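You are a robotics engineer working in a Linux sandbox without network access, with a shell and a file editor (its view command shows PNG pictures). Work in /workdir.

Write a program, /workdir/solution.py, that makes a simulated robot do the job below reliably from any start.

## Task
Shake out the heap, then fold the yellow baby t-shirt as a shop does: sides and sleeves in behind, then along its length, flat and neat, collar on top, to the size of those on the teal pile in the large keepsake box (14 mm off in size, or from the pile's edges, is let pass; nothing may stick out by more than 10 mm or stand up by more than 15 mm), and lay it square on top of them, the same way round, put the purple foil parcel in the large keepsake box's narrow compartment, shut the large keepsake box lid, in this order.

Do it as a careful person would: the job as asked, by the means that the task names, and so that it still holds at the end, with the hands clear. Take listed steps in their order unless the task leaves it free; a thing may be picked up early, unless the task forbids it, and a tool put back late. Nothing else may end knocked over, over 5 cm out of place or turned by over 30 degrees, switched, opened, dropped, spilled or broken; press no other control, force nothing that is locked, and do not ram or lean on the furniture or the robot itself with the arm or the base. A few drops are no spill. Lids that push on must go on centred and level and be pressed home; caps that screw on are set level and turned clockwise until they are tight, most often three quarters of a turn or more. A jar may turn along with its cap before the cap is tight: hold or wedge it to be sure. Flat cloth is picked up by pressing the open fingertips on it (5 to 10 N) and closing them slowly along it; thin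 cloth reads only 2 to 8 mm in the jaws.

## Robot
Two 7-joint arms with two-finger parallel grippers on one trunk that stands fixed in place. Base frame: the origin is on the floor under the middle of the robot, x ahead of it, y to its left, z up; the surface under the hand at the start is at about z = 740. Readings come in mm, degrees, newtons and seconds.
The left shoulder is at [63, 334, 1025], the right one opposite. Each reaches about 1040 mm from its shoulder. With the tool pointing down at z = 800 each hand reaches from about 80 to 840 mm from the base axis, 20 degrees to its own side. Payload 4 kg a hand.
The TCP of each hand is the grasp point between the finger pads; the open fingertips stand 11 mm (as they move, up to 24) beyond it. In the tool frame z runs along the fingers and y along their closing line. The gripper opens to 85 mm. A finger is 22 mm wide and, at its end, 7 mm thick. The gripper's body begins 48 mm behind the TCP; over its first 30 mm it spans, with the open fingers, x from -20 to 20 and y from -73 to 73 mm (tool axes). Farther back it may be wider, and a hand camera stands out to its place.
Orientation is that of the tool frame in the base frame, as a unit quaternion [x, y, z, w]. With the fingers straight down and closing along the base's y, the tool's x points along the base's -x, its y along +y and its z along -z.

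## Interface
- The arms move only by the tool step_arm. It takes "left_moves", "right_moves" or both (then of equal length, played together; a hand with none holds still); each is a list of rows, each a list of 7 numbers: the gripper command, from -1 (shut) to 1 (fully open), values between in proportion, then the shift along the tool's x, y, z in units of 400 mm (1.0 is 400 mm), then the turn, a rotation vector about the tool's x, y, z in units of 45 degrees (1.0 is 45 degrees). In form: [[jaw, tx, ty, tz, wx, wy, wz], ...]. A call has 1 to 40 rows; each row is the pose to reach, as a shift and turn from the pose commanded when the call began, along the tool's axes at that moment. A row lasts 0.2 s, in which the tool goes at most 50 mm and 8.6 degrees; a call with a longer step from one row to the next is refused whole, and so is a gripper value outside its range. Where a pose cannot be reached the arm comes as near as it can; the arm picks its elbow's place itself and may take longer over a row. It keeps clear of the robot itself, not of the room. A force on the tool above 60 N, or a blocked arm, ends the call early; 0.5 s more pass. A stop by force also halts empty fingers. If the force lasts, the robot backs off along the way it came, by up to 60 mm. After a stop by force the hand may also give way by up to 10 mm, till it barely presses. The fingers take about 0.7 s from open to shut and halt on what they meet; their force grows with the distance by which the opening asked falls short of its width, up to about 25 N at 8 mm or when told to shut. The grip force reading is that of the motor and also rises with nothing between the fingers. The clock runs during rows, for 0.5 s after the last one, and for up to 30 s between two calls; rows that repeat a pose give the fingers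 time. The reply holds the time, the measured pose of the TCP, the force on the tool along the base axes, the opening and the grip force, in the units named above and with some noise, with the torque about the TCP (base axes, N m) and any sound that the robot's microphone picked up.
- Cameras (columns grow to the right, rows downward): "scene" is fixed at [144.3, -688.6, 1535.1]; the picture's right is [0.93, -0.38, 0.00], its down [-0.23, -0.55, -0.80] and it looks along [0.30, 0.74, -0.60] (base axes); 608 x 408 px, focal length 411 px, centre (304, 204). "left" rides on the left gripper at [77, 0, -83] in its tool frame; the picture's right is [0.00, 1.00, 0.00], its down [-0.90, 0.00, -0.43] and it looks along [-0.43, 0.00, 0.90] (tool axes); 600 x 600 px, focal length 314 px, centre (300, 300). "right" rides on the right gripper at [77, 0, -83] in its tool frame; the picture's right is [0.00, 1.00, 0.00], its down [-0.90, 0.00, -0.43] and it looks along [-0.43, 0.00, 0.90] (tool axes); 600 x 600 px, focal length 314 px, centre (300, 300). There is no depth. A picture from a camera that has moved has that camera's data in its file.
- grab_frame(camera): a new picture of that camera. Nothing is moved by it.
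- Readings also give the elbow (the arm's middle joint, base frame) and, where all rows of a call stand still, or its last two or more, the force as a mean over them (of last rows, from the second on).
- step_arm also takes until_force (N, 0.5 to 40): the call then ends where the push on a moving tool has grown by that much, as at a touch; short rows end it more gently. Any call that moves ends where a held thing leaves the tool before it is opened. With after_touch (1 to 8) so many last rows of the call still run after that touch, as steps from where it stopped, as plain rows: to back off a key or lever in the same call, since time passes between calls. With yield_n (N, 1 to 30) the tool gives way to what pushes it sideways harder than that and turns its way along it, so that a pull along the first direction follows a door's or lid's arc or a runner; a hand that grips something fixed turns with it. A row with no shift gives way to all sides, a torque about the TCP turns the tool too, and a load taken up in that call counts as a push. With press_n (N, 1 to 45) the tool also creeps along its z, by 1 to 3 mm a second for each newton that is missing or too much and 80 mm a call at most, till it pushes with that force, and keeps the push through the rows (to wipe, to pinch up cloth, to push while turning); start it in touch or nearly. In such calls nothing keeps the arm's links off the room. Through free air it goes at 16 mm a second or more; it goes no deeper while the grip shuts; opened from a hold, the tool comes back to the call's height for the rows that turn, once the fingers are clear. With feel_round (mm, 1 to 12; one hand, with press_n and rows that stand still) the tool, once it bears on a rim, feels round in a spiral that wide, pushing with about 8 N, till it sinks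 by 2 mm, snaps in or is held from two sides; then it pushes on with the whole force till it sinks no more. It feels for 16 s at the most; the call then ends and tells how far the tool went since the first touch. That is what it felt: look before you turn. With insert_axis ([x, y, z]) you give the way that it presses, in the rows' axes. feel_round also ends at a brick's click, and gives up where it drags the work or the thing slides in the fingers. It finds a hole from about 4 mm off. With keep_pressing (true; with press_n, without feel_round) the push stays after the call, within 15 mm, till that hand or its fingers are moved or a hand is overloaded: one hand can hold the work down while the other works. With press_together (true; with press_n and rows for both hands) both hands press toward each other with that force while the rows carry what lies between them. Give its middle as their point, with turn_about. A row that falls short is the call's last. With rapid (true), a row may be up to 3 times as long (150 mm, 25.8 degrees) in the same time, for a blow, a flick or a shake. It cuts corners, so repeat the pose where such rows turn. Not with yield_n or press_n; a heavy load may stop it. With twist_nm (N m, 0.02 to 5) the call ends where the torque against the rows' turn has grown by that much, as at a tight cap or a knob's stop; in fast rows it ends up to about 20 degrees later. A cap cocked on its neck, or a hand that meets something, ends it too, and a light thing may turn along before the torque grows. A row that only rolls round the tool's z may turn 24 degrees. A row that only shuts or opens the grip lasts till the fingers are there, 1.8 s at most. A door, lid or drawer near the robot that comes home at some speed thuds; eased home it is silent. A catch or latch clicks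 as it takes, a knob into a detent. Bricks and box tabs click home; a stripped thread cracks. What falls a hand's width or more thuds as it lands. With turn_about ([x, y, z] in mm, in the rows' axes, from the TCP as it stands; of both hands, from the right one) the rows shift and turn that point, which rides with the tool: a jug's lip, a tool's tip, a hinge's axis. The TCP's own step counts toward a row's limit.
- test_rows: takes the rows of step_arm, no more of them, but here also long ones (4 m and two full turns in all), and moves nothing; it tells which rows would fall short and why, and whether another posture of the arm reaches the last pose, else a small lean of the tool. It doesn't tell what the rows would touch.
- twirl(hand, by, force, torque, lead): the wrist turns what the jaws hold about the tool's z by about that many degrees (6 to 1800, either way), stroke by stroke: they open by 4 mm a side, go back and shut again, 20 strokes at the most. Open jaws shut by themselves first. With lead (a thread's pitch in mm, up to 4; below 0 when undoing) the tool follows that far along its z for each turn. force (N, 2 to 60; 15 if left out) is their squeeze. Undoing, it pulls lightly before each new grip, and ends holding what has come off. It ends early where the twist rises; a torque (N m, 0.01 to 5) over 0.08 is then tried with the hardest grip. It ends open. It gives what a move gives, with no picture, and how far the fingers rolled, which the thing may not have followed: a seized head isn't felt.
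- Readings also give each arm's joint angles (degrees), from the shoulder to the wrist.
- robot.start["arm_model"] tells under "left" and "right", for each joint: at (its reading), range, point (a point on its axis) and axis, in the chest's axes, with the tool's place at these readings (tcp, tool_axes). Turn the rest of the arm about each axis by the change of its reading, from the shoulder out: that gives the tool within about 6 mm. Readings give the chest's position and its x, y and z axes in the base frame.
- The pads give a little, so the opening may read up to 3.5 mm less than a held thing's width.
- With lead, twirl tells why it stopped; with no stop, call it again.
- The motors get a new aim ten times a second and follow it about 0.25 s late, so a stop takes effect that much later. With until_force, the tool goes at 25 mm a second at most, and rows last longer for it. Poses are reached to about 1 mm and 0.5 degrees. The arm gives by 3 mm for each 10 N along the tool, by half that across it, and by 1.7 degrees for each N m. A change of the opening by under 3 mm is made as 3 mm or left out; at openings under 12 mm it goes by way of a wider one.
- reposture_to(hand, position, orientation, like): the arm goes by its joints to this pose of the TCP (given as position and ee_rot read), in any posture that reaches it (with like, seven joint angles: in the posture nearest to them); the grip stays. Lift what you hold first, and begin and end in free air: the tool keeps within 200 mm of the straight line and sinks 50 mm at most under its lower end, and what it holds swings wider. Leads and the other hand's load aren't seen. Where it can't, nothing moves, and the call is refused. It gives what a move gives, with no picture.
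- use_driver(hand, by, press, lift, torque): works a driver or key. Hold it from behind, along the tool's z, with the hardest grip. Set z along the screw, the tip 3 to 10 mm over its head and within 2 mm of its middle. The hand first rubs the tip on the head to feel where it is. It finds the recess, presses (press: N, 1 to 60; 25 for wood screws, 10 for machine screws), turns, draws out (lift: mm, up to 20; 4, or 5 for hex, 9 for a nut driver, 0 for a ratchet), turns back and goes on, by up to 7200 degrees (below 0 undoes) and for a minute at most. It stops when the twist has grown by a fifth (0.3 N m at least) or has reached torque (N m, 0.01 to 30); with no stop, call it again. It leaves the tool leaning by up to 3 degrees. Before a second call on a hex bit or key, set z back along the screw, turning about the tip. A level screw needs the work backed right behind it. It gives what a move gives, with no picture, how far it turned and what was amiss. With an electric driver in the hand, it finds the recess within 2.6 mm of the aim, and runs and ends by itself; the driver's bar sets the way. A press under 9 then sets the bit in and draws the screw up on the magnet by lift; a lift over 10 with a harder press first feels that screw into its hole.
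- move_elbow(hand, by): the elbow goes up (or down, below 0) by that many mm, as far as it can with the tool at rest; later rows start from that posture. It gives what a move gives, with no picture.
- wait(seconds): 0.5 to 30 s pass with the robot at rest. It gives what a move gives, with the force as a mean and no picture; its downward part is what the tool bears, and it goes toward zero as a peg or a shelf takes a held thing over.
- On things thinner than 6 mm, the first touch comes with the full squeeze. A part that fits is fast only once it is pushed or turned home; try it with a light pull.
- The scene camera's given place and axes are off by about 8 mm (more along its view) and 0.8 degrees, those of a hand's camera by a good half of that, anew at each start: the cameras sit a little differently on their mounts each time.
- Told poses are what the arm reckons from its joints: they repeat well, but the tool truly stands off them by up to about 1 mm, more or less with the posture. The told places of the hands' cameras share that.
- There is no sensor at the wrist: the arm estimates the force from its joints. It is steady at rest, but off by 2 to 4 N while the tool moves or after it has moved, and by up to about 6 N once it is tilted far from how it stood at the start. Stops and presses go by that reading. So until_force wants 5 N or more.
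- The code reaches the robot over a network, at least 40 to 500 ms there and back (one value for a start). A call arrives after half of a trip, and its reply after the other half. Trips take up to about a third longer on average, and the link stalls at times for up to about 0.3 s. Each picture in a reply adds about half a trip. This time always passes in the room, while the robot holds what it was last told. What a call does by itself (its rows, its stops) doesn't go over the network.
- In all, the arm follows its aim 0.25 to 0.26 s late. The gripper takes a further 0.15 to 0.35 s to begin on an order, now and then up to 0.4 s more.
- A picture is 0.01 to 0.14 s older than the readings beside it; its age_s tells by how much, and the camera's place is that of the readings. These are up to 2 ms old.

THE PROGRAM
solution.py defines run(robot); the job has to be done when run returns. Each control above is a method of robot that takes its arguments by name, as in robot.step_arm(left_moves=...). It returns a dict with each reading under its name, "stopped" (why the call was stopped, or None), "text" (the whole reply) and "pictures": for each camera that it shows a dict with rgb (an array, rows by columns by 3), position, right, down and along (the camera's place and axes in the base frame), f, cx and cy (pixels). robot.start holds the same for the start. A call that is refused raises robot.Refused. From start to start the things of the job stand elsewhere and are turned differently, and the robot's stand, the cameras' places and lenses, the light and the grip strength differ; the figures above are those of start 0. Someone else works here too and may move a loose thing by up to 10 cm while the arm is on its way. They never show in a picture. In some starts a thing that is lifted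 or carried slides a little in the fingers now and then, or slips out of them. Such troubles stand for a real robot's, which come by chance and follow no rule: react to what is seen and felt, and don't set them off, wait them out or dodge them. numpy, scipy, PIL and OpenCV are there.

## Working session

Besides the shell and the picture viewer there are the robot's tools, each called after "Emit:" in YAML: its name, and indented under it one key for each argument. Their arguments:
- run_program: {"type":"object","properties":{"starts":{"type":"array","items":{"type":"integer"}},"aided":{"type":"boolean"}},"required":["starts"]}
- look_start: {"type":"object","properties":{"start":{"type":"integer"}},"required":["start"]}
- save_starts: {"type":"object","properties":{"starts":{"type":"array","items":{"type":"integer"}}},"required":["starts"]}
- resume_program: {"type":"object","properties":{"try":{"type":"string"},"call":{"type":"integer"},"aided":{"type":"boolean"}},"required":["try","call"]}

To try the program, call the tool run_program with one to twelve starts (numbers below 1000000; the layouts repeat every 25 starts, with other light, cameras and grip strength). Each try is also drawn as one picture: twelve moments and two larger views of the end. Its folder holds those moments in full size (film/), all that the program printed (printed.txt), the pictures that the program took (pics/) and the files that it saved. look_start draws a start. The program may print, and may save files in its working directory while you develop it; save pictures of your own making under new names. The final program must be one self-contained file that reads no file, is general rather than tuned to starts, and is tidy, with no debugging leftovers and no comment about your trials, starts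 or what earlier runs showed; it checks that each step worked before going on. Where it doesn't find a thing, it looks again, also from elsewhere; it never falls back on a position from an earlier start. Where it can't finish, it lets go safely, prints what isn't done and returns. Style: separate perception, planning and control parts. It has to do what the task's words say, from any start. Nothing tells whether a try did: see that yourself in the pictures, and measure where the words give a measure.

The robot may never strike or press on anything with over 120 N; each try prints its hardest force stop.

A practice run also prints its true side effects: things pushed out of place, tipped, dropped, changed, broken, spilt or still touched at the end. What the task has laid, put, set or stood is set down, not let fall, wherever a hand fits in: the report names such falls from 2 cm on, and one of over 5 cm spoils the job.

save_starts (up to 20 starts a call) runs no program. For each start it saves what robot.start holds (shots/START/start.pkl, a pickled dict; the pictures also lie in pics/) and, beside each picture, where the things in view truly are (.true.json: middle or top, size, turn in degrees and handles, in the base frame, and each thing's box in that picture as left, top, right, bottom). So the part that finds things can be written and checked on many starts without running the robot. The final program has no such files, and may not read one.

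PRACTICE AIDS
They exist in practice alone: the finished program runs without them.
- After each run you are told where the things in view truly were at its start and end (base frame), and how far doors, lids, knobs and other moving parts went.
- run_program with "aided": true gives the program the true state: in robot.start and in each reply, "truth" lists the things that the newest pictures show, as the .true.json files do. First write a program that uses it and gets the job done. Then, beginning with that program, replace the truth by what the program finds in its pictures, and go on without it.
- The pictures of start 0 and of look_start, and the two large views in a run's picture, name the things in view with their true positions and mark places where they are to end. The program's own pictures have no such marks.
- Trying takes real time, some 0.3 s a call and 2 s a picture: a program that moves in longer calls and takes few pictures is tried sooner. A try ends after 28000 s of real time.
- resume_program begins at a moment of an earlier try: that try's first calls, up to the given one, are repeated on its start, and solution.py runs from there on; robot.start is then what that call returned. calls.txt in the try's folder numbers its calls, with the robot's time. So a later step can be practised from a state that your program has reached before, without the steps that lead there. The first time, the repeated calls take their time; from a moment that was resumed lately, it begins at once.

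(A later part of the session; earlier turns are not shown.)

View /workdir/view/a.png

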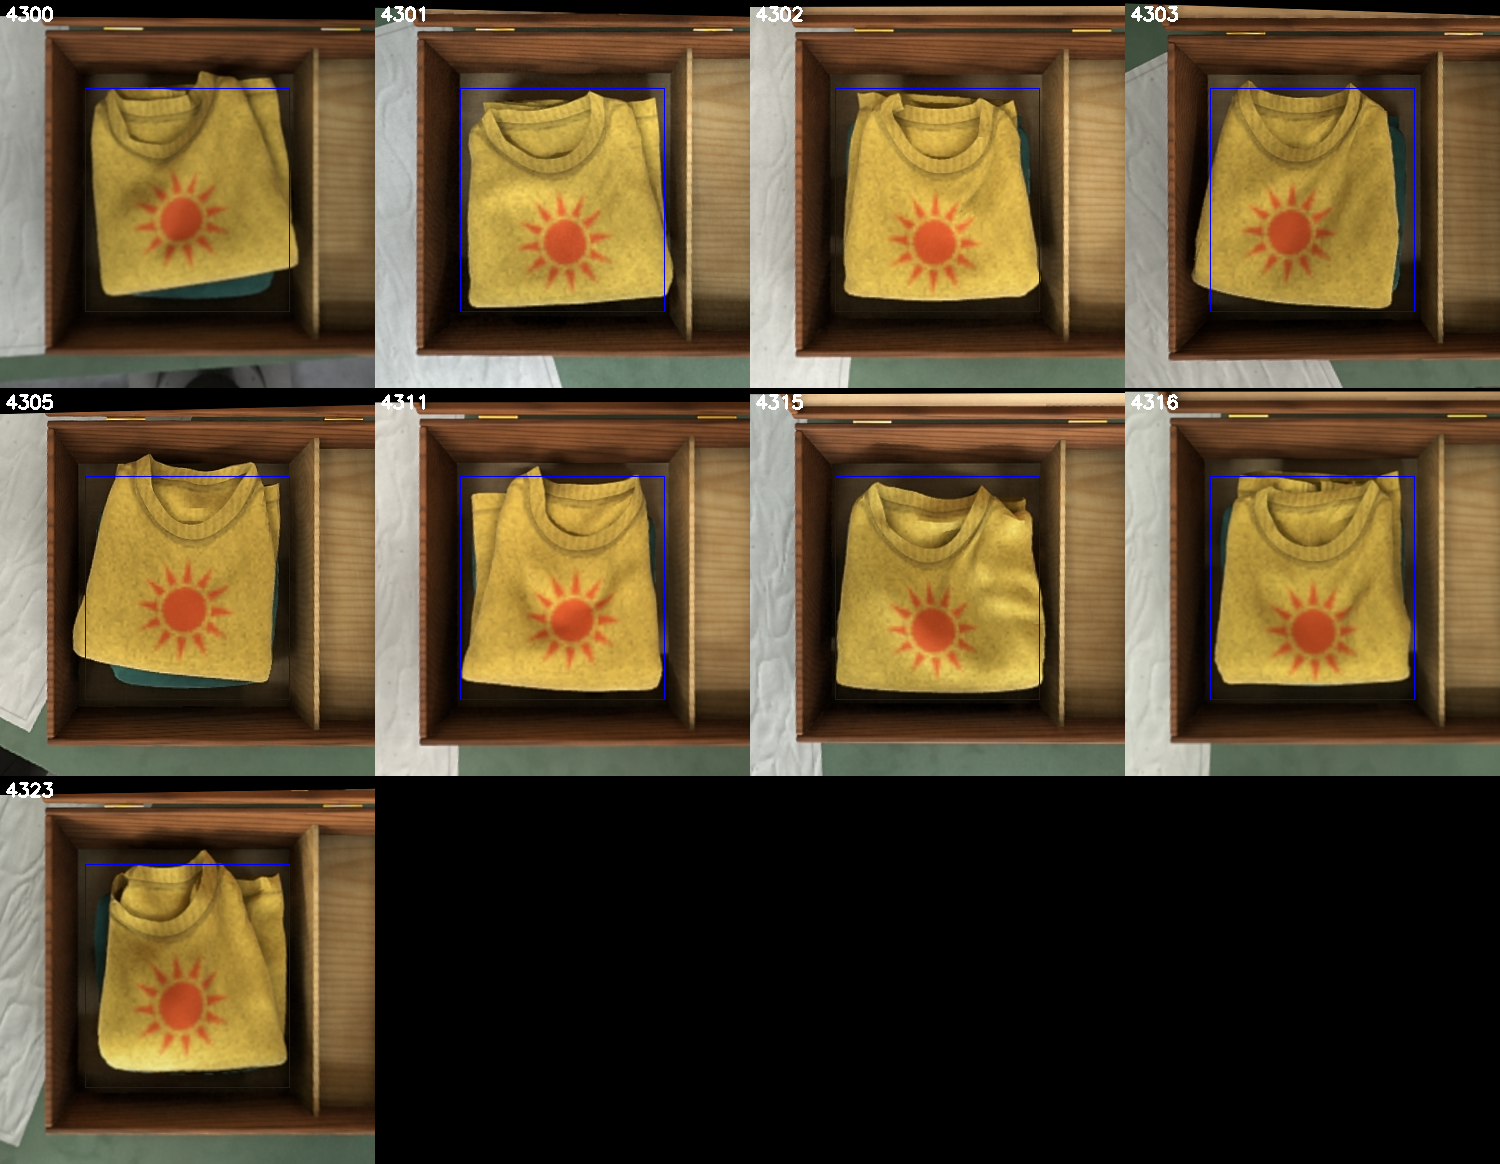

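```bash
cd /workdir; wc src/*; cat src/p4_job*
```

```text
    97    395   3040 src/p0_head.py
   590   3736  30282 src/p1_see.py
   482   3460  27138 src/p2_plan.py
   199   1315  11342 src/p3_move.py
   614   3399  33017 src/p4_job.py
  1982  12305 104819 total


# ======================================================================================
# The job
# ======================================================================================

STATIONS = ((400., 365., 490., 0.), (450., 365., 410., 80.), (450., 250., 410., -80.),
            (430., 600., 450., 40.), (580., 400., 470., 0.), (400., 170., 500., -20.))
FOLDING_ROUNDS = 5
SAFE_SHARE = .88            # of each limit, as long as there are many rounds left
SPREADING_MOVES = 12
STRIP_HALF = 74.            # half the shirt's width once its sides are folded in
HEM_CREASE = 67.            # where the hands aim the sides' folds, which come out wider
SLEEVE_CREASE = 71.
GRIP_HALF = 50.             # half the hands' distance in the last fold
ALOFT = (145., 390.)        # (u, height) over the lane at which the shirt is shaken, and from there laid by...
BY_ENDS = ((-5., 340.), (5., 270.), (120., 190.), (260., 60.), (310., 25.), (322., 12.))
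BY_HEM = ((-5., 380.), (0., 315.), (275., 52.), (337., 20.), (352., 7.))
BY_SHOULDERS = ((0., 375.), (8., 300.), (130., 215.), (300., 70.), (370., 22.), (385., 8.))
GENTLE_SLACK = (0., 0., 0., 8., 12., 12.)
PARCEL_JAWS = (36., 32.3)   # a light squeeze of the parcel as it stands, or as it lies on its side


class Job:
    def __init__(self, robot):
        self.table = NOMINAL_TABLE
        self.planner = Planner(robot.start, Room(self.table))
        self.hands = Hands(robot, self.planner)
        self.bounds = self.box = self.pile = self.parcel = self.shirt = self.lane = None

    # ---- looking -----------------------------------------------------------------------

    def furnish(self, parcel=True, **box_state):
        self.planner.room = Room(self.table, self.box, self.parcel if parcel else None, **box_state)

    def send(self, hand, goal, opening=None, beside=None, later=()):
        """One hand goes to a pose, and the other out of its way, also for its later poses."""
        parking = self.planner.parking(OTHER[hand], goal if beside is None else beside, [goal, *later])
        self.hands.travel({hand: goal, OTHER[hand]: parking}, opening)

    def nearer_hand(self, point):
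        return 'left' if point[1] > 0 else 'right'

    def inspect(self, hand, target, distance, sight=-UP, roll=None):
        self.send(hand, self.planner.viewpoint(hand, target, distance, sight, roll), WIDE_OPEN, target)
        return self.hands.look(hand)

    def overviews(self):
        """Pictures of the whole table, more of them each time they are asked for."""
        views = {hand: [] for hand in HANDS}
        for count, (x, y, height, roll) in enumerate(STATIONS, 1):
            goals = {hand: pose((x, SIDE[hand] * y, self.table + height), SIDE[hand] * roll, 11., 0.) for hand in HANDS}
            self.hands.travel(goals, WIDE_OPEN)
            for hand in HANDS:
                views[hand].append(self.hands.look(hand))
            if count >= 3:
                yield views

    def search(self, find, name):
        """Look over the whole table till `find` makes something of the pictures."""
        for views in self.overviews():
            found = find(views['left'] + views['right'])
            if found is not None:
                return found
        raise Setback(f'the {name} was not found')

    def on_table(self, point):
        near, far, right, left = self.bounds
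        return near - 20. < point[0] < far and right < point[1] < left

    def parcel_in(self, pictures):
        """The parcel on the table or, where it has fallen there, on the pile."""
        places = [(self.table, lambda at: self.on_table(at) and not inside_box(self.box, at))]
        if self.pile:
            places.append((self.pile.origin[2] + SHIRT_THICKNESS, lambda at: length(self.pile.local(at)[:2]) < 95.))
        return next(filter(None, (find_parcel(p, *place) for p in pictures for place in places)), None)

    def shirt_in(self, pictures):
        return locate_shirt(pictures, self.table, self.bounds, self.box)

    def survey(self):
        """Find the table, box, shirt and parcel, and learn how the cameras sit."""
        x, y, height, roll = STATIONS[0]
        for hand in HANDS:
            self.hands.reposture(hand, pose((x, SIDE[hand] * y, self.table + height), roll, 11.))
        for views in self.overviews():
            pictures = views['left'] + views['right']
            self.bounds, self.box = find_table(pictures, self.table), locate_box(pictures, self.table)
            if self.bounds and self.box:
                self.parcel, self.shirt = self.parcel_in(pictures), self.shirt_in(pictures)
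                if self.parcel and self.shirt is not None:
                    break
        else:
            raise Setback('the box, the shirt and the parcel were not all found')
        self.choose_lane()
        for hand, target, roll in (('right', self.shirt, None), ('right', self.shirt, 60.),
                                   ('left', self.parcel.origin, None), ('left', self.lane.at(250., 0.), 0.)):
            views[hand].append(self.inspect(hand, target, 310., roll=roll))
        self.feel_table()
        for hand in HANDS:
            self.hands.mount[hand] = calibrate_mount([p.raw for p in views[hand]], self.table)
        self.parcel = self.parcel_in([Picture(p.raw, self.hands.mount['left']) for p in views['left'][::-1]]) or self.parcel
        self.measure_box()
        self.choose_lane()

    def choose_lane(self):
        self.furnish()
        self.lane = plan_lane(self.table, self.bounds[0], self.box, self.parcel, self.hands.robot.start)

    def feel_table(self):
        hand, spot = 'left', self.lane.at(200., 0., 25.)
        self.hands.travel({hand: pose(spot + 30. * UP, self.lane.yaw)}, 0.)
        above = self.hands.pose[hand]
        self.hands.follow({hand: [shifted(above, -35. * UP)]})
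        height = self.hands.touch_down(hand, 40.)
        self.hands.follow({hand: [above]})
        if height is None:
            raise Setback('the table was not felt')
        self.table = height

    def box_view(self, box, distance=400.):
        return self.inspect('right', box.at(-10., 0., BOX_HEIGHT), distance, roll=box.yaw)

    def measure_box(self, covered=False):
        """Place box and pile exactly, wherever they stand by now; a covered pile is taken to go with the box."""
        aim = self.box
        for distance in (400., 460., 360., 500.):
            picture = self.box_view(aim, distance)
            rough = locate_box([picture], self.table, covered) or self.box
            box = refine_box(picture, [rough, self.box])
            pile = box and (Frame(box.at(*self.box.local(self.pile.origin)), box.yaw) if covered else find_pile(picture, box))
            aim = box or rough
            if pile:
                self.box, self.pile = box, pile
                self.furnish()
                if length((box.origin - picture.place)[:2]) < 160.:
                    return
        raise Setback('the box and its pile could not be measured')

    def keep_track(self, pictures):
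        """Notice, in pictures taken for the shirt, that the parcel or the box has been moved."""
        parcel = self.parcel_in(pictures)
        parcel_moved = parcel and length(parcel.origin - self.parcel.origin) > 25.
        box_moved = any(pile_moved(p, self.pile) for p in pictures)
        if parcel_moved:
            self.parcel = parcel
        if box_moved:
            self.measure_box()
        if parcel_moved or box_moved:
            self.choose_lane()

    def shirt_outline(self):
        """The shirt's outline, wherever it lies on the table."""
        for _ in range(3):
            if length(self.shirt - self.lane.at(230., 0.)) < 170.:
                hand, target, distance, roll = 'left', self.lane.at(230., 0.), 500., self.lane.yaw
                sights = [tilt * heading(roll) - UP for tilt in (.14, -.2)]
            else:
                hand, target, distance, roll = self.nearer_hand(self.shirt - self.box.origin), self.shirt, 350., None
                sights = [-UP, .35 * heading(60.) - UP]
            pictures = [self.inspect(hand, target, distance, sight, roll) for sight in sights]
            self.keep_track(pictures)
            found = self.shirt_in(pictures)
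            if found is None:
                self.shirt = self.search(self.shirt_in, 'shirt')
                continue
            footprint = Footprint(pictures, found, self.bounds, self.box)
            if footprint.cut_off:
                pictures.append(self.inspect(hand, footprint.middle - 40. * heading(0.), 570.))
                footprint = Footprint(pictures, found, self.bounds, self.box)
            self.shirt = footprint.middle
            return footprint
        raise Setback('the shirt was not found')

    def measure_stack(self):
        diagonal = self.pile.axes[0] - self.pile.axes[1]
        return Stack([self.inspect('right', self.pile.at(0., 0., 20.), 310., tilt * diagonal - UP, self.pile.yaw)
                      for tilt in (.2, 0., -.2)], self.pile)

    # ---- shaking out -------------------------------------------------------------------

    def take_cloth(self, runs, opening, press=3.5):
        """Pinch the cloth at the first poses of the hands' runs."""
        grips = {hand: run[0] for hand, run in runs.items()}
        goals = {hand: shifted(grip, HOVER * UP) for hand, grip in grips.items()}
        for hand, run in runs.items():
            goals.setdefault(OTHER[hand], self.planner.parking(OTHER[hand], run[0], run))
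        self.hands.travel(goals, opening)
        for deeper in (0., 1.5):
            if self.hands.pinch(grips, opening, press + deeper):
                return
            self.hands.release(grips, opening, rise=40.)
        raise Setback('the cloth slipped from the pinch')

    def carry_cloth(self, ways, *args, **options):
        holding = [hand for hand in ways if self.hands.opening[hand] == 0]
        self.hands.carry(ways, *args, **options)
        if not all(self.hands.holds_cloth(hand) for hand in holding):
            raise Setback('the shirt slipped from a hand')

    def take_end(self, footprint, ends):
        """With the right hand, pinch the first of these ends of the shirt, or another where that is out of reach."""
        alternatives = []
        for rank, end in enumerate(ends):
            inward = bearing(footprint.middle - end)
            runs, costs = self.planner.grip_options('right', [end + 10. * heading(inward)], [inward - 18., inward + 162.], 90., 40., 12.)
            alternatives.append({'right': (runs, costs + 55. * (rank > 0))})
        self.take_cloth(self.planner.decide(alternatives, 40.), 40.)

    def take_edge(self, ends):
        """Pinch two places of an edge, one in each hand; returns the hands' poses as turned square to the lane."""
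        ends = sorted(ends, key=lambda end: -self.lane.local(end)[1])
        turn = wrap(self.lane.yaw + 90. - bearing(ends[0] - ends[1]))
        runs = self.planner.edge_grips(ends, turn, self.lane.at(ALOFT[0], 0.))
        self.take_cloth(runs, 38.)
        return {hand: turned(run[0], UP, turn) for hand, run in runs.items()}

    def hang_up(self):
        """Lift what the right hand has pinched, past the box, to where the left can get at it."""
        grip = self.hands.pose['right']
        hang = np.array([max(self.bounds[0] + 135., 420.), np.clip(self.lane.origin[1] - 50., -60., 150.), self.table + 510.])
        if hang[1] < self.box.at(0., BOX_HALF[1])[1] + 80.:
            hang[0] = min(hang[0], self.box.at(-30., BOX_HALF[1])[0])
        way = [shifted(grip, (-20., 0., 160.))]
        for v, height, roll, lean, toward in ((-BOX_HALF[1] - 130., 470., grip[3], 30., 0.), (0., 540., 60., 55., 40.)):
            point = self.box.at(-40., v, height)
            if grip[1] - 60. < point[1] < hang[1] - 80.:
                way.append(pose(point, roll, lean, toward))
        way.append(pose(hang, 90., 55., 75.))
        self.carry_cloth({'right': way, 'left': [self.planner.parking('left', hang, way)] * len(way)},
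                         (15., 15., 15., 15., 12., 12.), 45.)

    def catch_low_end(self, pick):
        """With the left hand, take a low end of the hanging shirt: the outer (max) or the inner one (min)."""
        grip, drop = self.hands.pose['right'][:3], FULL_DROP
        for depth in (20., 40., 40., 55.):
            pictures = []
            for view in plan_side_views(self.planner, grip, drop):
                self.hands.travel({'left': view}, WIDE_OPEN)
                pictures.append(self.hands.look('left'))
            tips = hanging_tips(pictures, grip)
            if not tips:
                drop = FULL_DROP - 90. * (drop == FULL_DROP)
                continue
            goal = withdrawn(np.r_[pick(tips, key=lambda tip: tip[0] + tip[1]) + 26. * UP, view[3:]], -depth)
            self.hands.opening['left'] = 60.
            self.hands.carry({'left': [withdrawn(goal, 100.), goal]}, (0., 0., 0., 4., 4., 4.), 30.)
            with suppress(Setback):
                self.hands.set_jaws(['left'], 0.)
            if self.hands.holds_cloth('left'):
                return
            self.hands.follow({'left': [withdrawn(self.hands.pose['left'], 120.)]}, 30., 60.)
        raise Setback('the hanging shirt was not caught')

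    def shake_and_lay(self, held, lifts, lays, opening=24., wipe=40.):
        """Raise the shirt between both hands, shake it and draw it over the table's edge onto the lane."""
        half = length(self.hands.pose['left'][:3] - self.hands.pose['right'][:3]) / 2
        self.carry_cloth(self.planner.abreast(self.lane, half, lifts, held), (0., 0., 0., 12., 14., 14.))
        self.hands.shake(HANDS, heading(self.lane.yaw))
        self.carry_cloth(self.planner.abreast(self.lane, half, lays, held), (0., 0., 0., 12., 14., 14.))
        self.shirt = self.lane.at(230., 0.)
        self.hands.release(HANDS, opening, wipe * heading(self.lane.yaw))

    def lay_by_ends(self, footprint, ends, pick):
        """Hang the shirt up by one end, catch its low end and lay it by both."""
        self.take_end(footprint, ends)
        self.hang_up()
        self.catch_low_end(pick)
        held = {hand: pose(UP, self.lane.yaw - SIDE[hand] * 90., 18.) for hand in HANDS}
        self.shake_and_lay(held, [(ALOFT[0], ALOFT[1] + 20.)], BY_ENDS, 38., 12.)

    def lay_by_edge(self, ends, lays):
        """Lay the shirt anew by two places of an edge, which comes to lie farthest off."""
        self.shake_and_lay(self.take_edge(ends), [(np.mean(self.lane.local(ends)[:, 0]) / 2 + 80., 160.), ALOFT], lays)

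    def lay_by_hem(self, hem, width):
        self.lay_by_edge(hem.at(9., np.array([1., -1.]) * (width / 2 - 16.)), BY_HEM)

    def lay_by_shoulders(self, flat):
        along = np.arange(-30., 120.)
< truncated lines 288-344 >
... (edge - STRIP_HALF), 20., 50.)
        points = strip.at(u, side * (edge + np.array([4., -12., -12. - drag])), [36., 8., 6.])
        hand, run = self.planner.either_hand(points, [strip.yaw + 90., strip.yaw - 90.], 36., play=20., lean_most=30.)
        self.send(hand, shifted(run[0], 25. * UP), 36., later=run)
        self.hands.follow({hand: [*run, shifted(run[-1], 50. * UP)]}, 12.)

    def pat(self, frame, spots, depth, opening, favourite):
        """Press the cloth down with the open fingertips, to that height over the frame."""
        hand, run = self.planner.either_hand([frame.at(*spot, depth) for spot in spots], [frame.yaw], opening,
                                             favourite, lean_most=30., stiffness=60.)
        self.send(hand, shifted(run[0], 60. * UP), opening, later=run)
        self.hands.follow({hand: [shifted(at, above * UP) for at in run for above in (45., 11., 0., 0., 45.)]}, 25.)

    def neaten_strip(self, frame, footprint):
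        """Bring the folded sides to an even width and pat them flat; returns the strip's frame and outline."""
        stations = np.arange(70., 311., 10.)
        for _ in range(3):
            frame = strip_frame(footprint, frame)
            edges = {side: reach_across(footprint, frame, side, stations) for side in (1, -1)}
            bulging = [side for side, edge in edges.items() if edge.max() > STRIP_HALF + 4.]
            if not bulging:
                break
            for side in bulging:
                widest = edges[side].max()
                self.stroke_in(frame, side, np.median(stations[edges[side] > widest - 2.]), widest)
            footprint = self.shirt_outline()
        self.pat(frame, [(70., 30.), (70., -30.), (105., 0.), (135., 25.), (135., -25.), (235., -35.), (235., 35.)], 3., 44., 'left')
        footprint = self.shirt_outline()
        return strip_frame(footprint, frame), footprint

    def gather_shoulders(self, strip, runs):
        """With the hem in the hands, take up the shoulders from under it, and lift a little.

        A hand has missed its shoulder if it holds no more than before and cloth still lies under it.
        """
        hem_only = {hand: self.hands.width(hand) for hand in HANDS}
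        self.hands.scoop({hand: run[2] for hand, run in runs.items()}, {hand: run[3] for hand, run in runs.items()}, SHOULDER_BITE + 6.)
        self.carry_cloth({hand: [shifted((2 * run[2] + run[3]) / 3, by @ strip.axes) for by in ((15., 0., 45.), (62., 0., 95.))]
                          for hand, run in runs.items()}, GENTLE_SLACK, 32.)
        pictures = [self.hands.look(hand) for hand in HANDS]
        for hand, run in runs.items():
            if nearest_cloth(pictures, strip, strip.local(run[2, :3])[1]) < 30. and self.hands.width(hand) < hem_only[hand] + 1.8:
                raise Setback('the shoulders were not caught')

    def fold_onto_pile(self, strip, footprint):
        """Bring the hem to the shoulders, lift both and draw the shirt onto the pile, so that its front comes up."""
        end = reach_along(footprint, strip, 0.)
        half = np.clip(min(reach_across(footprint, strip, side, end - 20.) for side in (1, -1)) - 12., 46., GRIP_HALF)
        hem_u = {hand: reach_along(footprint, strip, side * half) - 12. for hand, side in SIDE.items()}
        self.furnish(hollow=True)
        runs = plan_last_fold(self.planner, strip, self.pile, hem_u, half)
        self.take_cloth(runs, 39.)
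        self.carry_cloth({hand: flip_arc(run[0], shifted(run[2], 2. * strip.axes[0]), 12., 0.) for hand, run in runs.items()},
                         GENTLE_SLACK, 32.)
        self.gather_shoulders(strip, runs)
        self.carry_cloth({hand: run[4:9] for hand, run in runs.items()}, GENTLE_SLACK, 32.)
        if any(pile_moved(self.hands.look(hand), self.pile) for hand in HANDS):
            raise Setback('the box has been moved')
        self.carry_cloth({hand: run[9:] for hand, run in runs.items()}, GENTLE_SLACK, 32.)
        self.hands.unpinch(heading(self.pile.yaw))
        with suppress(Setback):
            self.smooth_collar()
        self.furnish()

    def smooth_collar(self):
        """Stroke over the collar, toward the hinge, and so lay down what of it stands."""
        hand, run = self.planner.either_hand(self.pile.at([38., 46., 84.], 0., [34., 20., 16.]), [self.pile.yaw, self.pile.yaw + 180.],
                                             46., 'right', play=30., lean_most=35.)
        self.send(hand, shifted(run[0], 50. * UP), 46., later=run)
        self.hands.follow({hand: [*run, shifted(run[-1], (-10., 0., 60.) @ self.pile.axes)]}, 12.)

    def neaten_stack(self):
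        """Pat down what stands up on the pile; returns how the shirt lies in the end."""
        stack = self.measure_stack()
        for _ in range(2):
            spots = stack.bumps(SHIRT_THICKNESS + 10., ((-56., -48.), (66., 48.)))
            if stack.flaws()['standing up'] < .85 or not spots or stack.flaws()['shape'] > 2.:
                break
            self.furnish(hollow=True)
            self.pat(self.pile, spots, 6., 36., 'right')
            self.furnish()
            stack = self.measure_stack()
        return stack

    def stack_shirt(self):
        """Fold the shirt onto the pile, anew if need be; returns what is still amiss."""
        for rounds_left in reversed(range(FOLDING_ROUNDS)):
            try:
                flat = self.spread_shirt()
                footprint = flat.footprint
                for side in (-1, 1):
                    footprint = self.fold_side(flat.frame, side, footprint)
                strip, footprint = self.neaten_strip(flat.frame, footprint)
                self.measure_box()
                self.fold_onto_pile(strip, footprint)
                shares = self.neaten_stack().flaws()
                if max(shares.values()) < (SAFE_SHARE if rounds_left > 2 else 1.) or not rounds_left:
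                    return [name for name, share in shares.items() if share > 1.]
            except Setback:
                self.put_down_cloth()
            self.take_shirt_back()
        raise Setback('the shirt could not be folded')

    # ---- parcel and lid ----------------------------------------------------------------

    def slot(self):
        return Frame(self.box.at(0., SLOT_OFFSET + 1.5, SLOT_FLOOR), self.box.yaw)

    def measure_parcel(self):
        """Look at the parcel closely, wherever it lies by now."""
        self.furnish(parcel=False)
        for distance in (300., 480., 300.):
            hand = self.nearer_hand(self.parcel.origin + (0., 100., 0.))
            seen = self.parcel_in([self.inspect(hand, self.parcel.origin, distance)])
            if seen:
                return seen
            if distance > 400.:
                self.parcel = self.search(self.parcel_in, 'parcel')
        raise Setback('the parcel was not found')

    def take_parcel(self, hand, pick):
        self.send(hand, shifted(pick, HOVER * UP), 70.)
        seen = self.parcel_in([self.hands.look(hand)])
        if not seen or length(seen.origin - self.parcel.origin) > 6. or abs(wrap(seen.yaw - self.parcel.yaw, 180.)) > 6.:
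            self.parcel = seen or self.parcel
            raise Setback('the parcel has been moved')
        if self.hands.follow({hand: [pick]}, 5., until_force=8.):
            raise Setback('a finger came down on something')
        for opening in PARCEL_JAWS:
            self.hands.set_jaws([hand], opening)
            if self.hands.holds_parcel(hand):
                break
        self.hands.follow({hand: [shifted(pick, 70. * UP)]}, 20.)
        if not self.hands.holds_parcel(hand):
            raise Setback('the parcel was missed')

    def set_down_parcel(self, hand, place, in_box):
        """Lower the held parcel till it stands, and let go; not where something is in the way."""
        over = self.table + BOX_HEIGHT + 60. - self.hands.pose[hand][2]
        if in_box and over > 0:
            self.hands.follow({hand: [shifted(self.hands.pose[hand], over * UP)]}, 30.)
        self.send(hand, shifted(place, 80. * UP))
        if not self.hands.holds_parcel(hand):
            raise Setback('the parcel slipped from the hand')
        if in_box and pile_moved(self.hands.look(hand), self.pile, covered=True):
            return False
        self.hands.follow({hand: [shifted(place, 62. * UP)]}, 20.)
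        height = self.hands.touch_down(hand, 72.)
        if height is not None and height > place[2] + 6.:
            height = self.hands.touch_down(hand, height - place[2] + 10.)
        landed = not in_box or height is not None and height - place[2] < 16.
        if landed:
            self.hands.set_jaws([hand], PARCEL_SIZE[1] + 6.)
        self.hands.follow({hand: [shifted(place, 80. * UP)]}, 15.)
        return landed

    def move_parcel(self):
        """Bring the parcel to its compartment, or to a place from which that is easier; returns whether it is in."""
        self.parcel = self.measure_parcel()
        self.furnish(parcel=False, hollow=inside_box(self.box, self.parcel.origin))
        relay = Frame(self.lane.at(190., -60.), self.lane.yaw)
        plans = [(*plan_transfer(self.planner, hand, self.parcel, target), hand, target is not relay)
                 for hand in HANDS for target in (self.slot(), relay)]
        (pick, place), _, hand, direct = min(plans, key=lambda plan: plan[1] + 5. * (not plan[3]))
        self.take_parcel(hand, pick)
        if direct and self.set_down_parcel(hand, place, True):
            self.parcel = self.slot()
            return parcel_in_slot(self.inspect('right', self.parcel.at(0., 0., PARCEL_SIZE[2]), 300., roll=self.box.yaw), self.parcel)
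        self.set_down_parcel(hand, np.r_[relay.at(0., 0., PARCEL_SIZE[2] - PARCEL_BITE), place[3:]] if direct else place, False)
        self.parcel = relay
        if direct:
            self.measure_box(covered=True)
        return False

    def stow_parcel(self):
        for _ in range(8):
            try:
                if self.move_parcel():
                    return
            except Setback:
                self.let_go(70.)
        raise Setback('the parcel could not be put in')

    def shut_lid(self):
        for _ in range(3):
            with suppress(Setback):
                self.measure_box(covered=True)
            try:
                self.planner.room = Room(self.table)
                hand, way = plan_lid(self.planner, self.box)
                self.furnish()
                self.send(hand, way[0], 60., self.box.origin, way[1:])
                self.hands.follow({hand: way[1:2]}, 20.)
                self.hands.set_jaws([hand], LID_JAWS)
                self.hands.follow({hand: way[2:-2]}, 22.)
                self.hands.follow({hand: way[-2:]}, 10.)
            except Setback:
                self.let_go(60.)
            if lid_is_shut(self.box_view(self.box), self.box):
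                return
        raise Setback('the lid could not be shut')

    # ---- setbacks ----------------------------------------------------------------------

    def let_go(self, opening):
        """Open the jaws, and draw back the hands that are low."""
        self.hands.wait(.5)
        with suppress(Setback):
            self.hands.follow({hand: [here, here, withdrawn(here, 60. * (here[2] < self.table + 160.))]
                               for hand, here in self.hands.pose.items()}, 30., opening)

    def put_down_cloth(self):
        """Lay what the hands still hold on the lane, and let go."""
        self.hands.wait(.5)
        aloft = [hand for hand in HANDS if self.hands.opening[hand] == 0 and self.hands.holds_cloth(hand)
                 and self.hands.pose[hand][2] > self.table + 45.]
        with suppress(Setback):
            if aloft:
                hand, other, here = aloft[0], OTHER[aloft[0]], self.hands.pose[aloft[0]]
                way = [self.planner.arms[hand].unwound(pose(self.lane.at(u, 0., height), self.lane.yaw - SIDE[hand] * 45., 20., 0.))
                       for u, height in ((140., 440.), (60., 310.), (290., 60.), (360., 15.))]
                lifted = np.r_[here[:2], max(here[2], way[0][2]), (here[3:] + way[0][3:]) / 2]
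                self.hands.set_jaws([other], 40.)
                self.hands.travel({other: self.planner.parking(other, self.lane.origin, [here, lifted, *way])})
                self.hands.carry({hand: [lifted, way[0]]}, (20., 20., 10., 20., 20., 20.))
                self.hands.shake([hand], heading(self.lane.yaw))
                self.hands.carry({hand: way[1:]}, (10., 10., 0., 20., 14., 14.))
                self.shirt = self.lane.at(230., 0.)
        self.let_go(40.)
        self.furnish()

    def shoulders_in_box(self):
        """Two places on the shirt in the box that the hands can get at, as near its shoulders as may be; or None."""
        with suppress(Setback):
            stack = self.measure_stack()
            self.furnish(hollow=True)
            u, v, height = stack.surface.T
            points = self.pile.at(u, v, np.maximum(height - 5., 0.))
            points = points[inside_box(self.box, points, -30.) & (self.planner.room.distance(self.pile.at(u, v)) > 36.)]
            if len(points):
                return [points[length((points - self.pile.at(stack.bounds[1, 0] - 38., side * GRIP_HALF))[:, :2]).argmin()]
                        for side in (1, -1)]

    def lift_from_box(self, hands):
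        self.carry_cloth({hand: [shifted(self.hands.pose[hand], (-60., 0., 170.) @ self.pile.axes)] for hand in hands})
        self.furnish()

    def take_shirt_back(self):
        """Lift the shirt out of the box, if it lies there, and lay it on the lane: by its shoulders, or else anyhow."""
        for two_handed in (True, False):
            if not (ends := self.shoulders_in_box()):
                break
            with suppress(Setback):
                if two_handed:
                    held = self.take_edge(ends)
                    self.lift_from_box(HANDS)
                    self.shake_and_lay(held, [ALOFT], BY_SHOULDERS)
                    break
                options = self.planner.grip_options('right', ends[:1], [self.pile.yaw], lean_most=30., stiffness=60.)
                self.take_cloth(self.planner.decide([{'right': options}], 40.), 40., 7.)
                self.lift_from_box(['right'])
            self.put_down_cloth()
        self.furnish()


def run(robot):
    job = Job(robot)
    steps = [('looking over the table', job.survey), ('folding the shirt onto the pile', job.stack_shirt),
             ('putting the parcel in', job.stow_parcel), ('shutting the lid', job.shut_lid)]
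    for done, (name, step) in enumerate(steps):
        try:
            flaws = step()
        except Setback as setback:
            job.let_go(60.)
            print(f"Stopped, as {setback}. Not done: {'; '.join(name for name, _ in steps[done:])}.")
            return
        if flaws:
            print(f"Not done well enough: {name} ({', '.join(flaws)}).")
```

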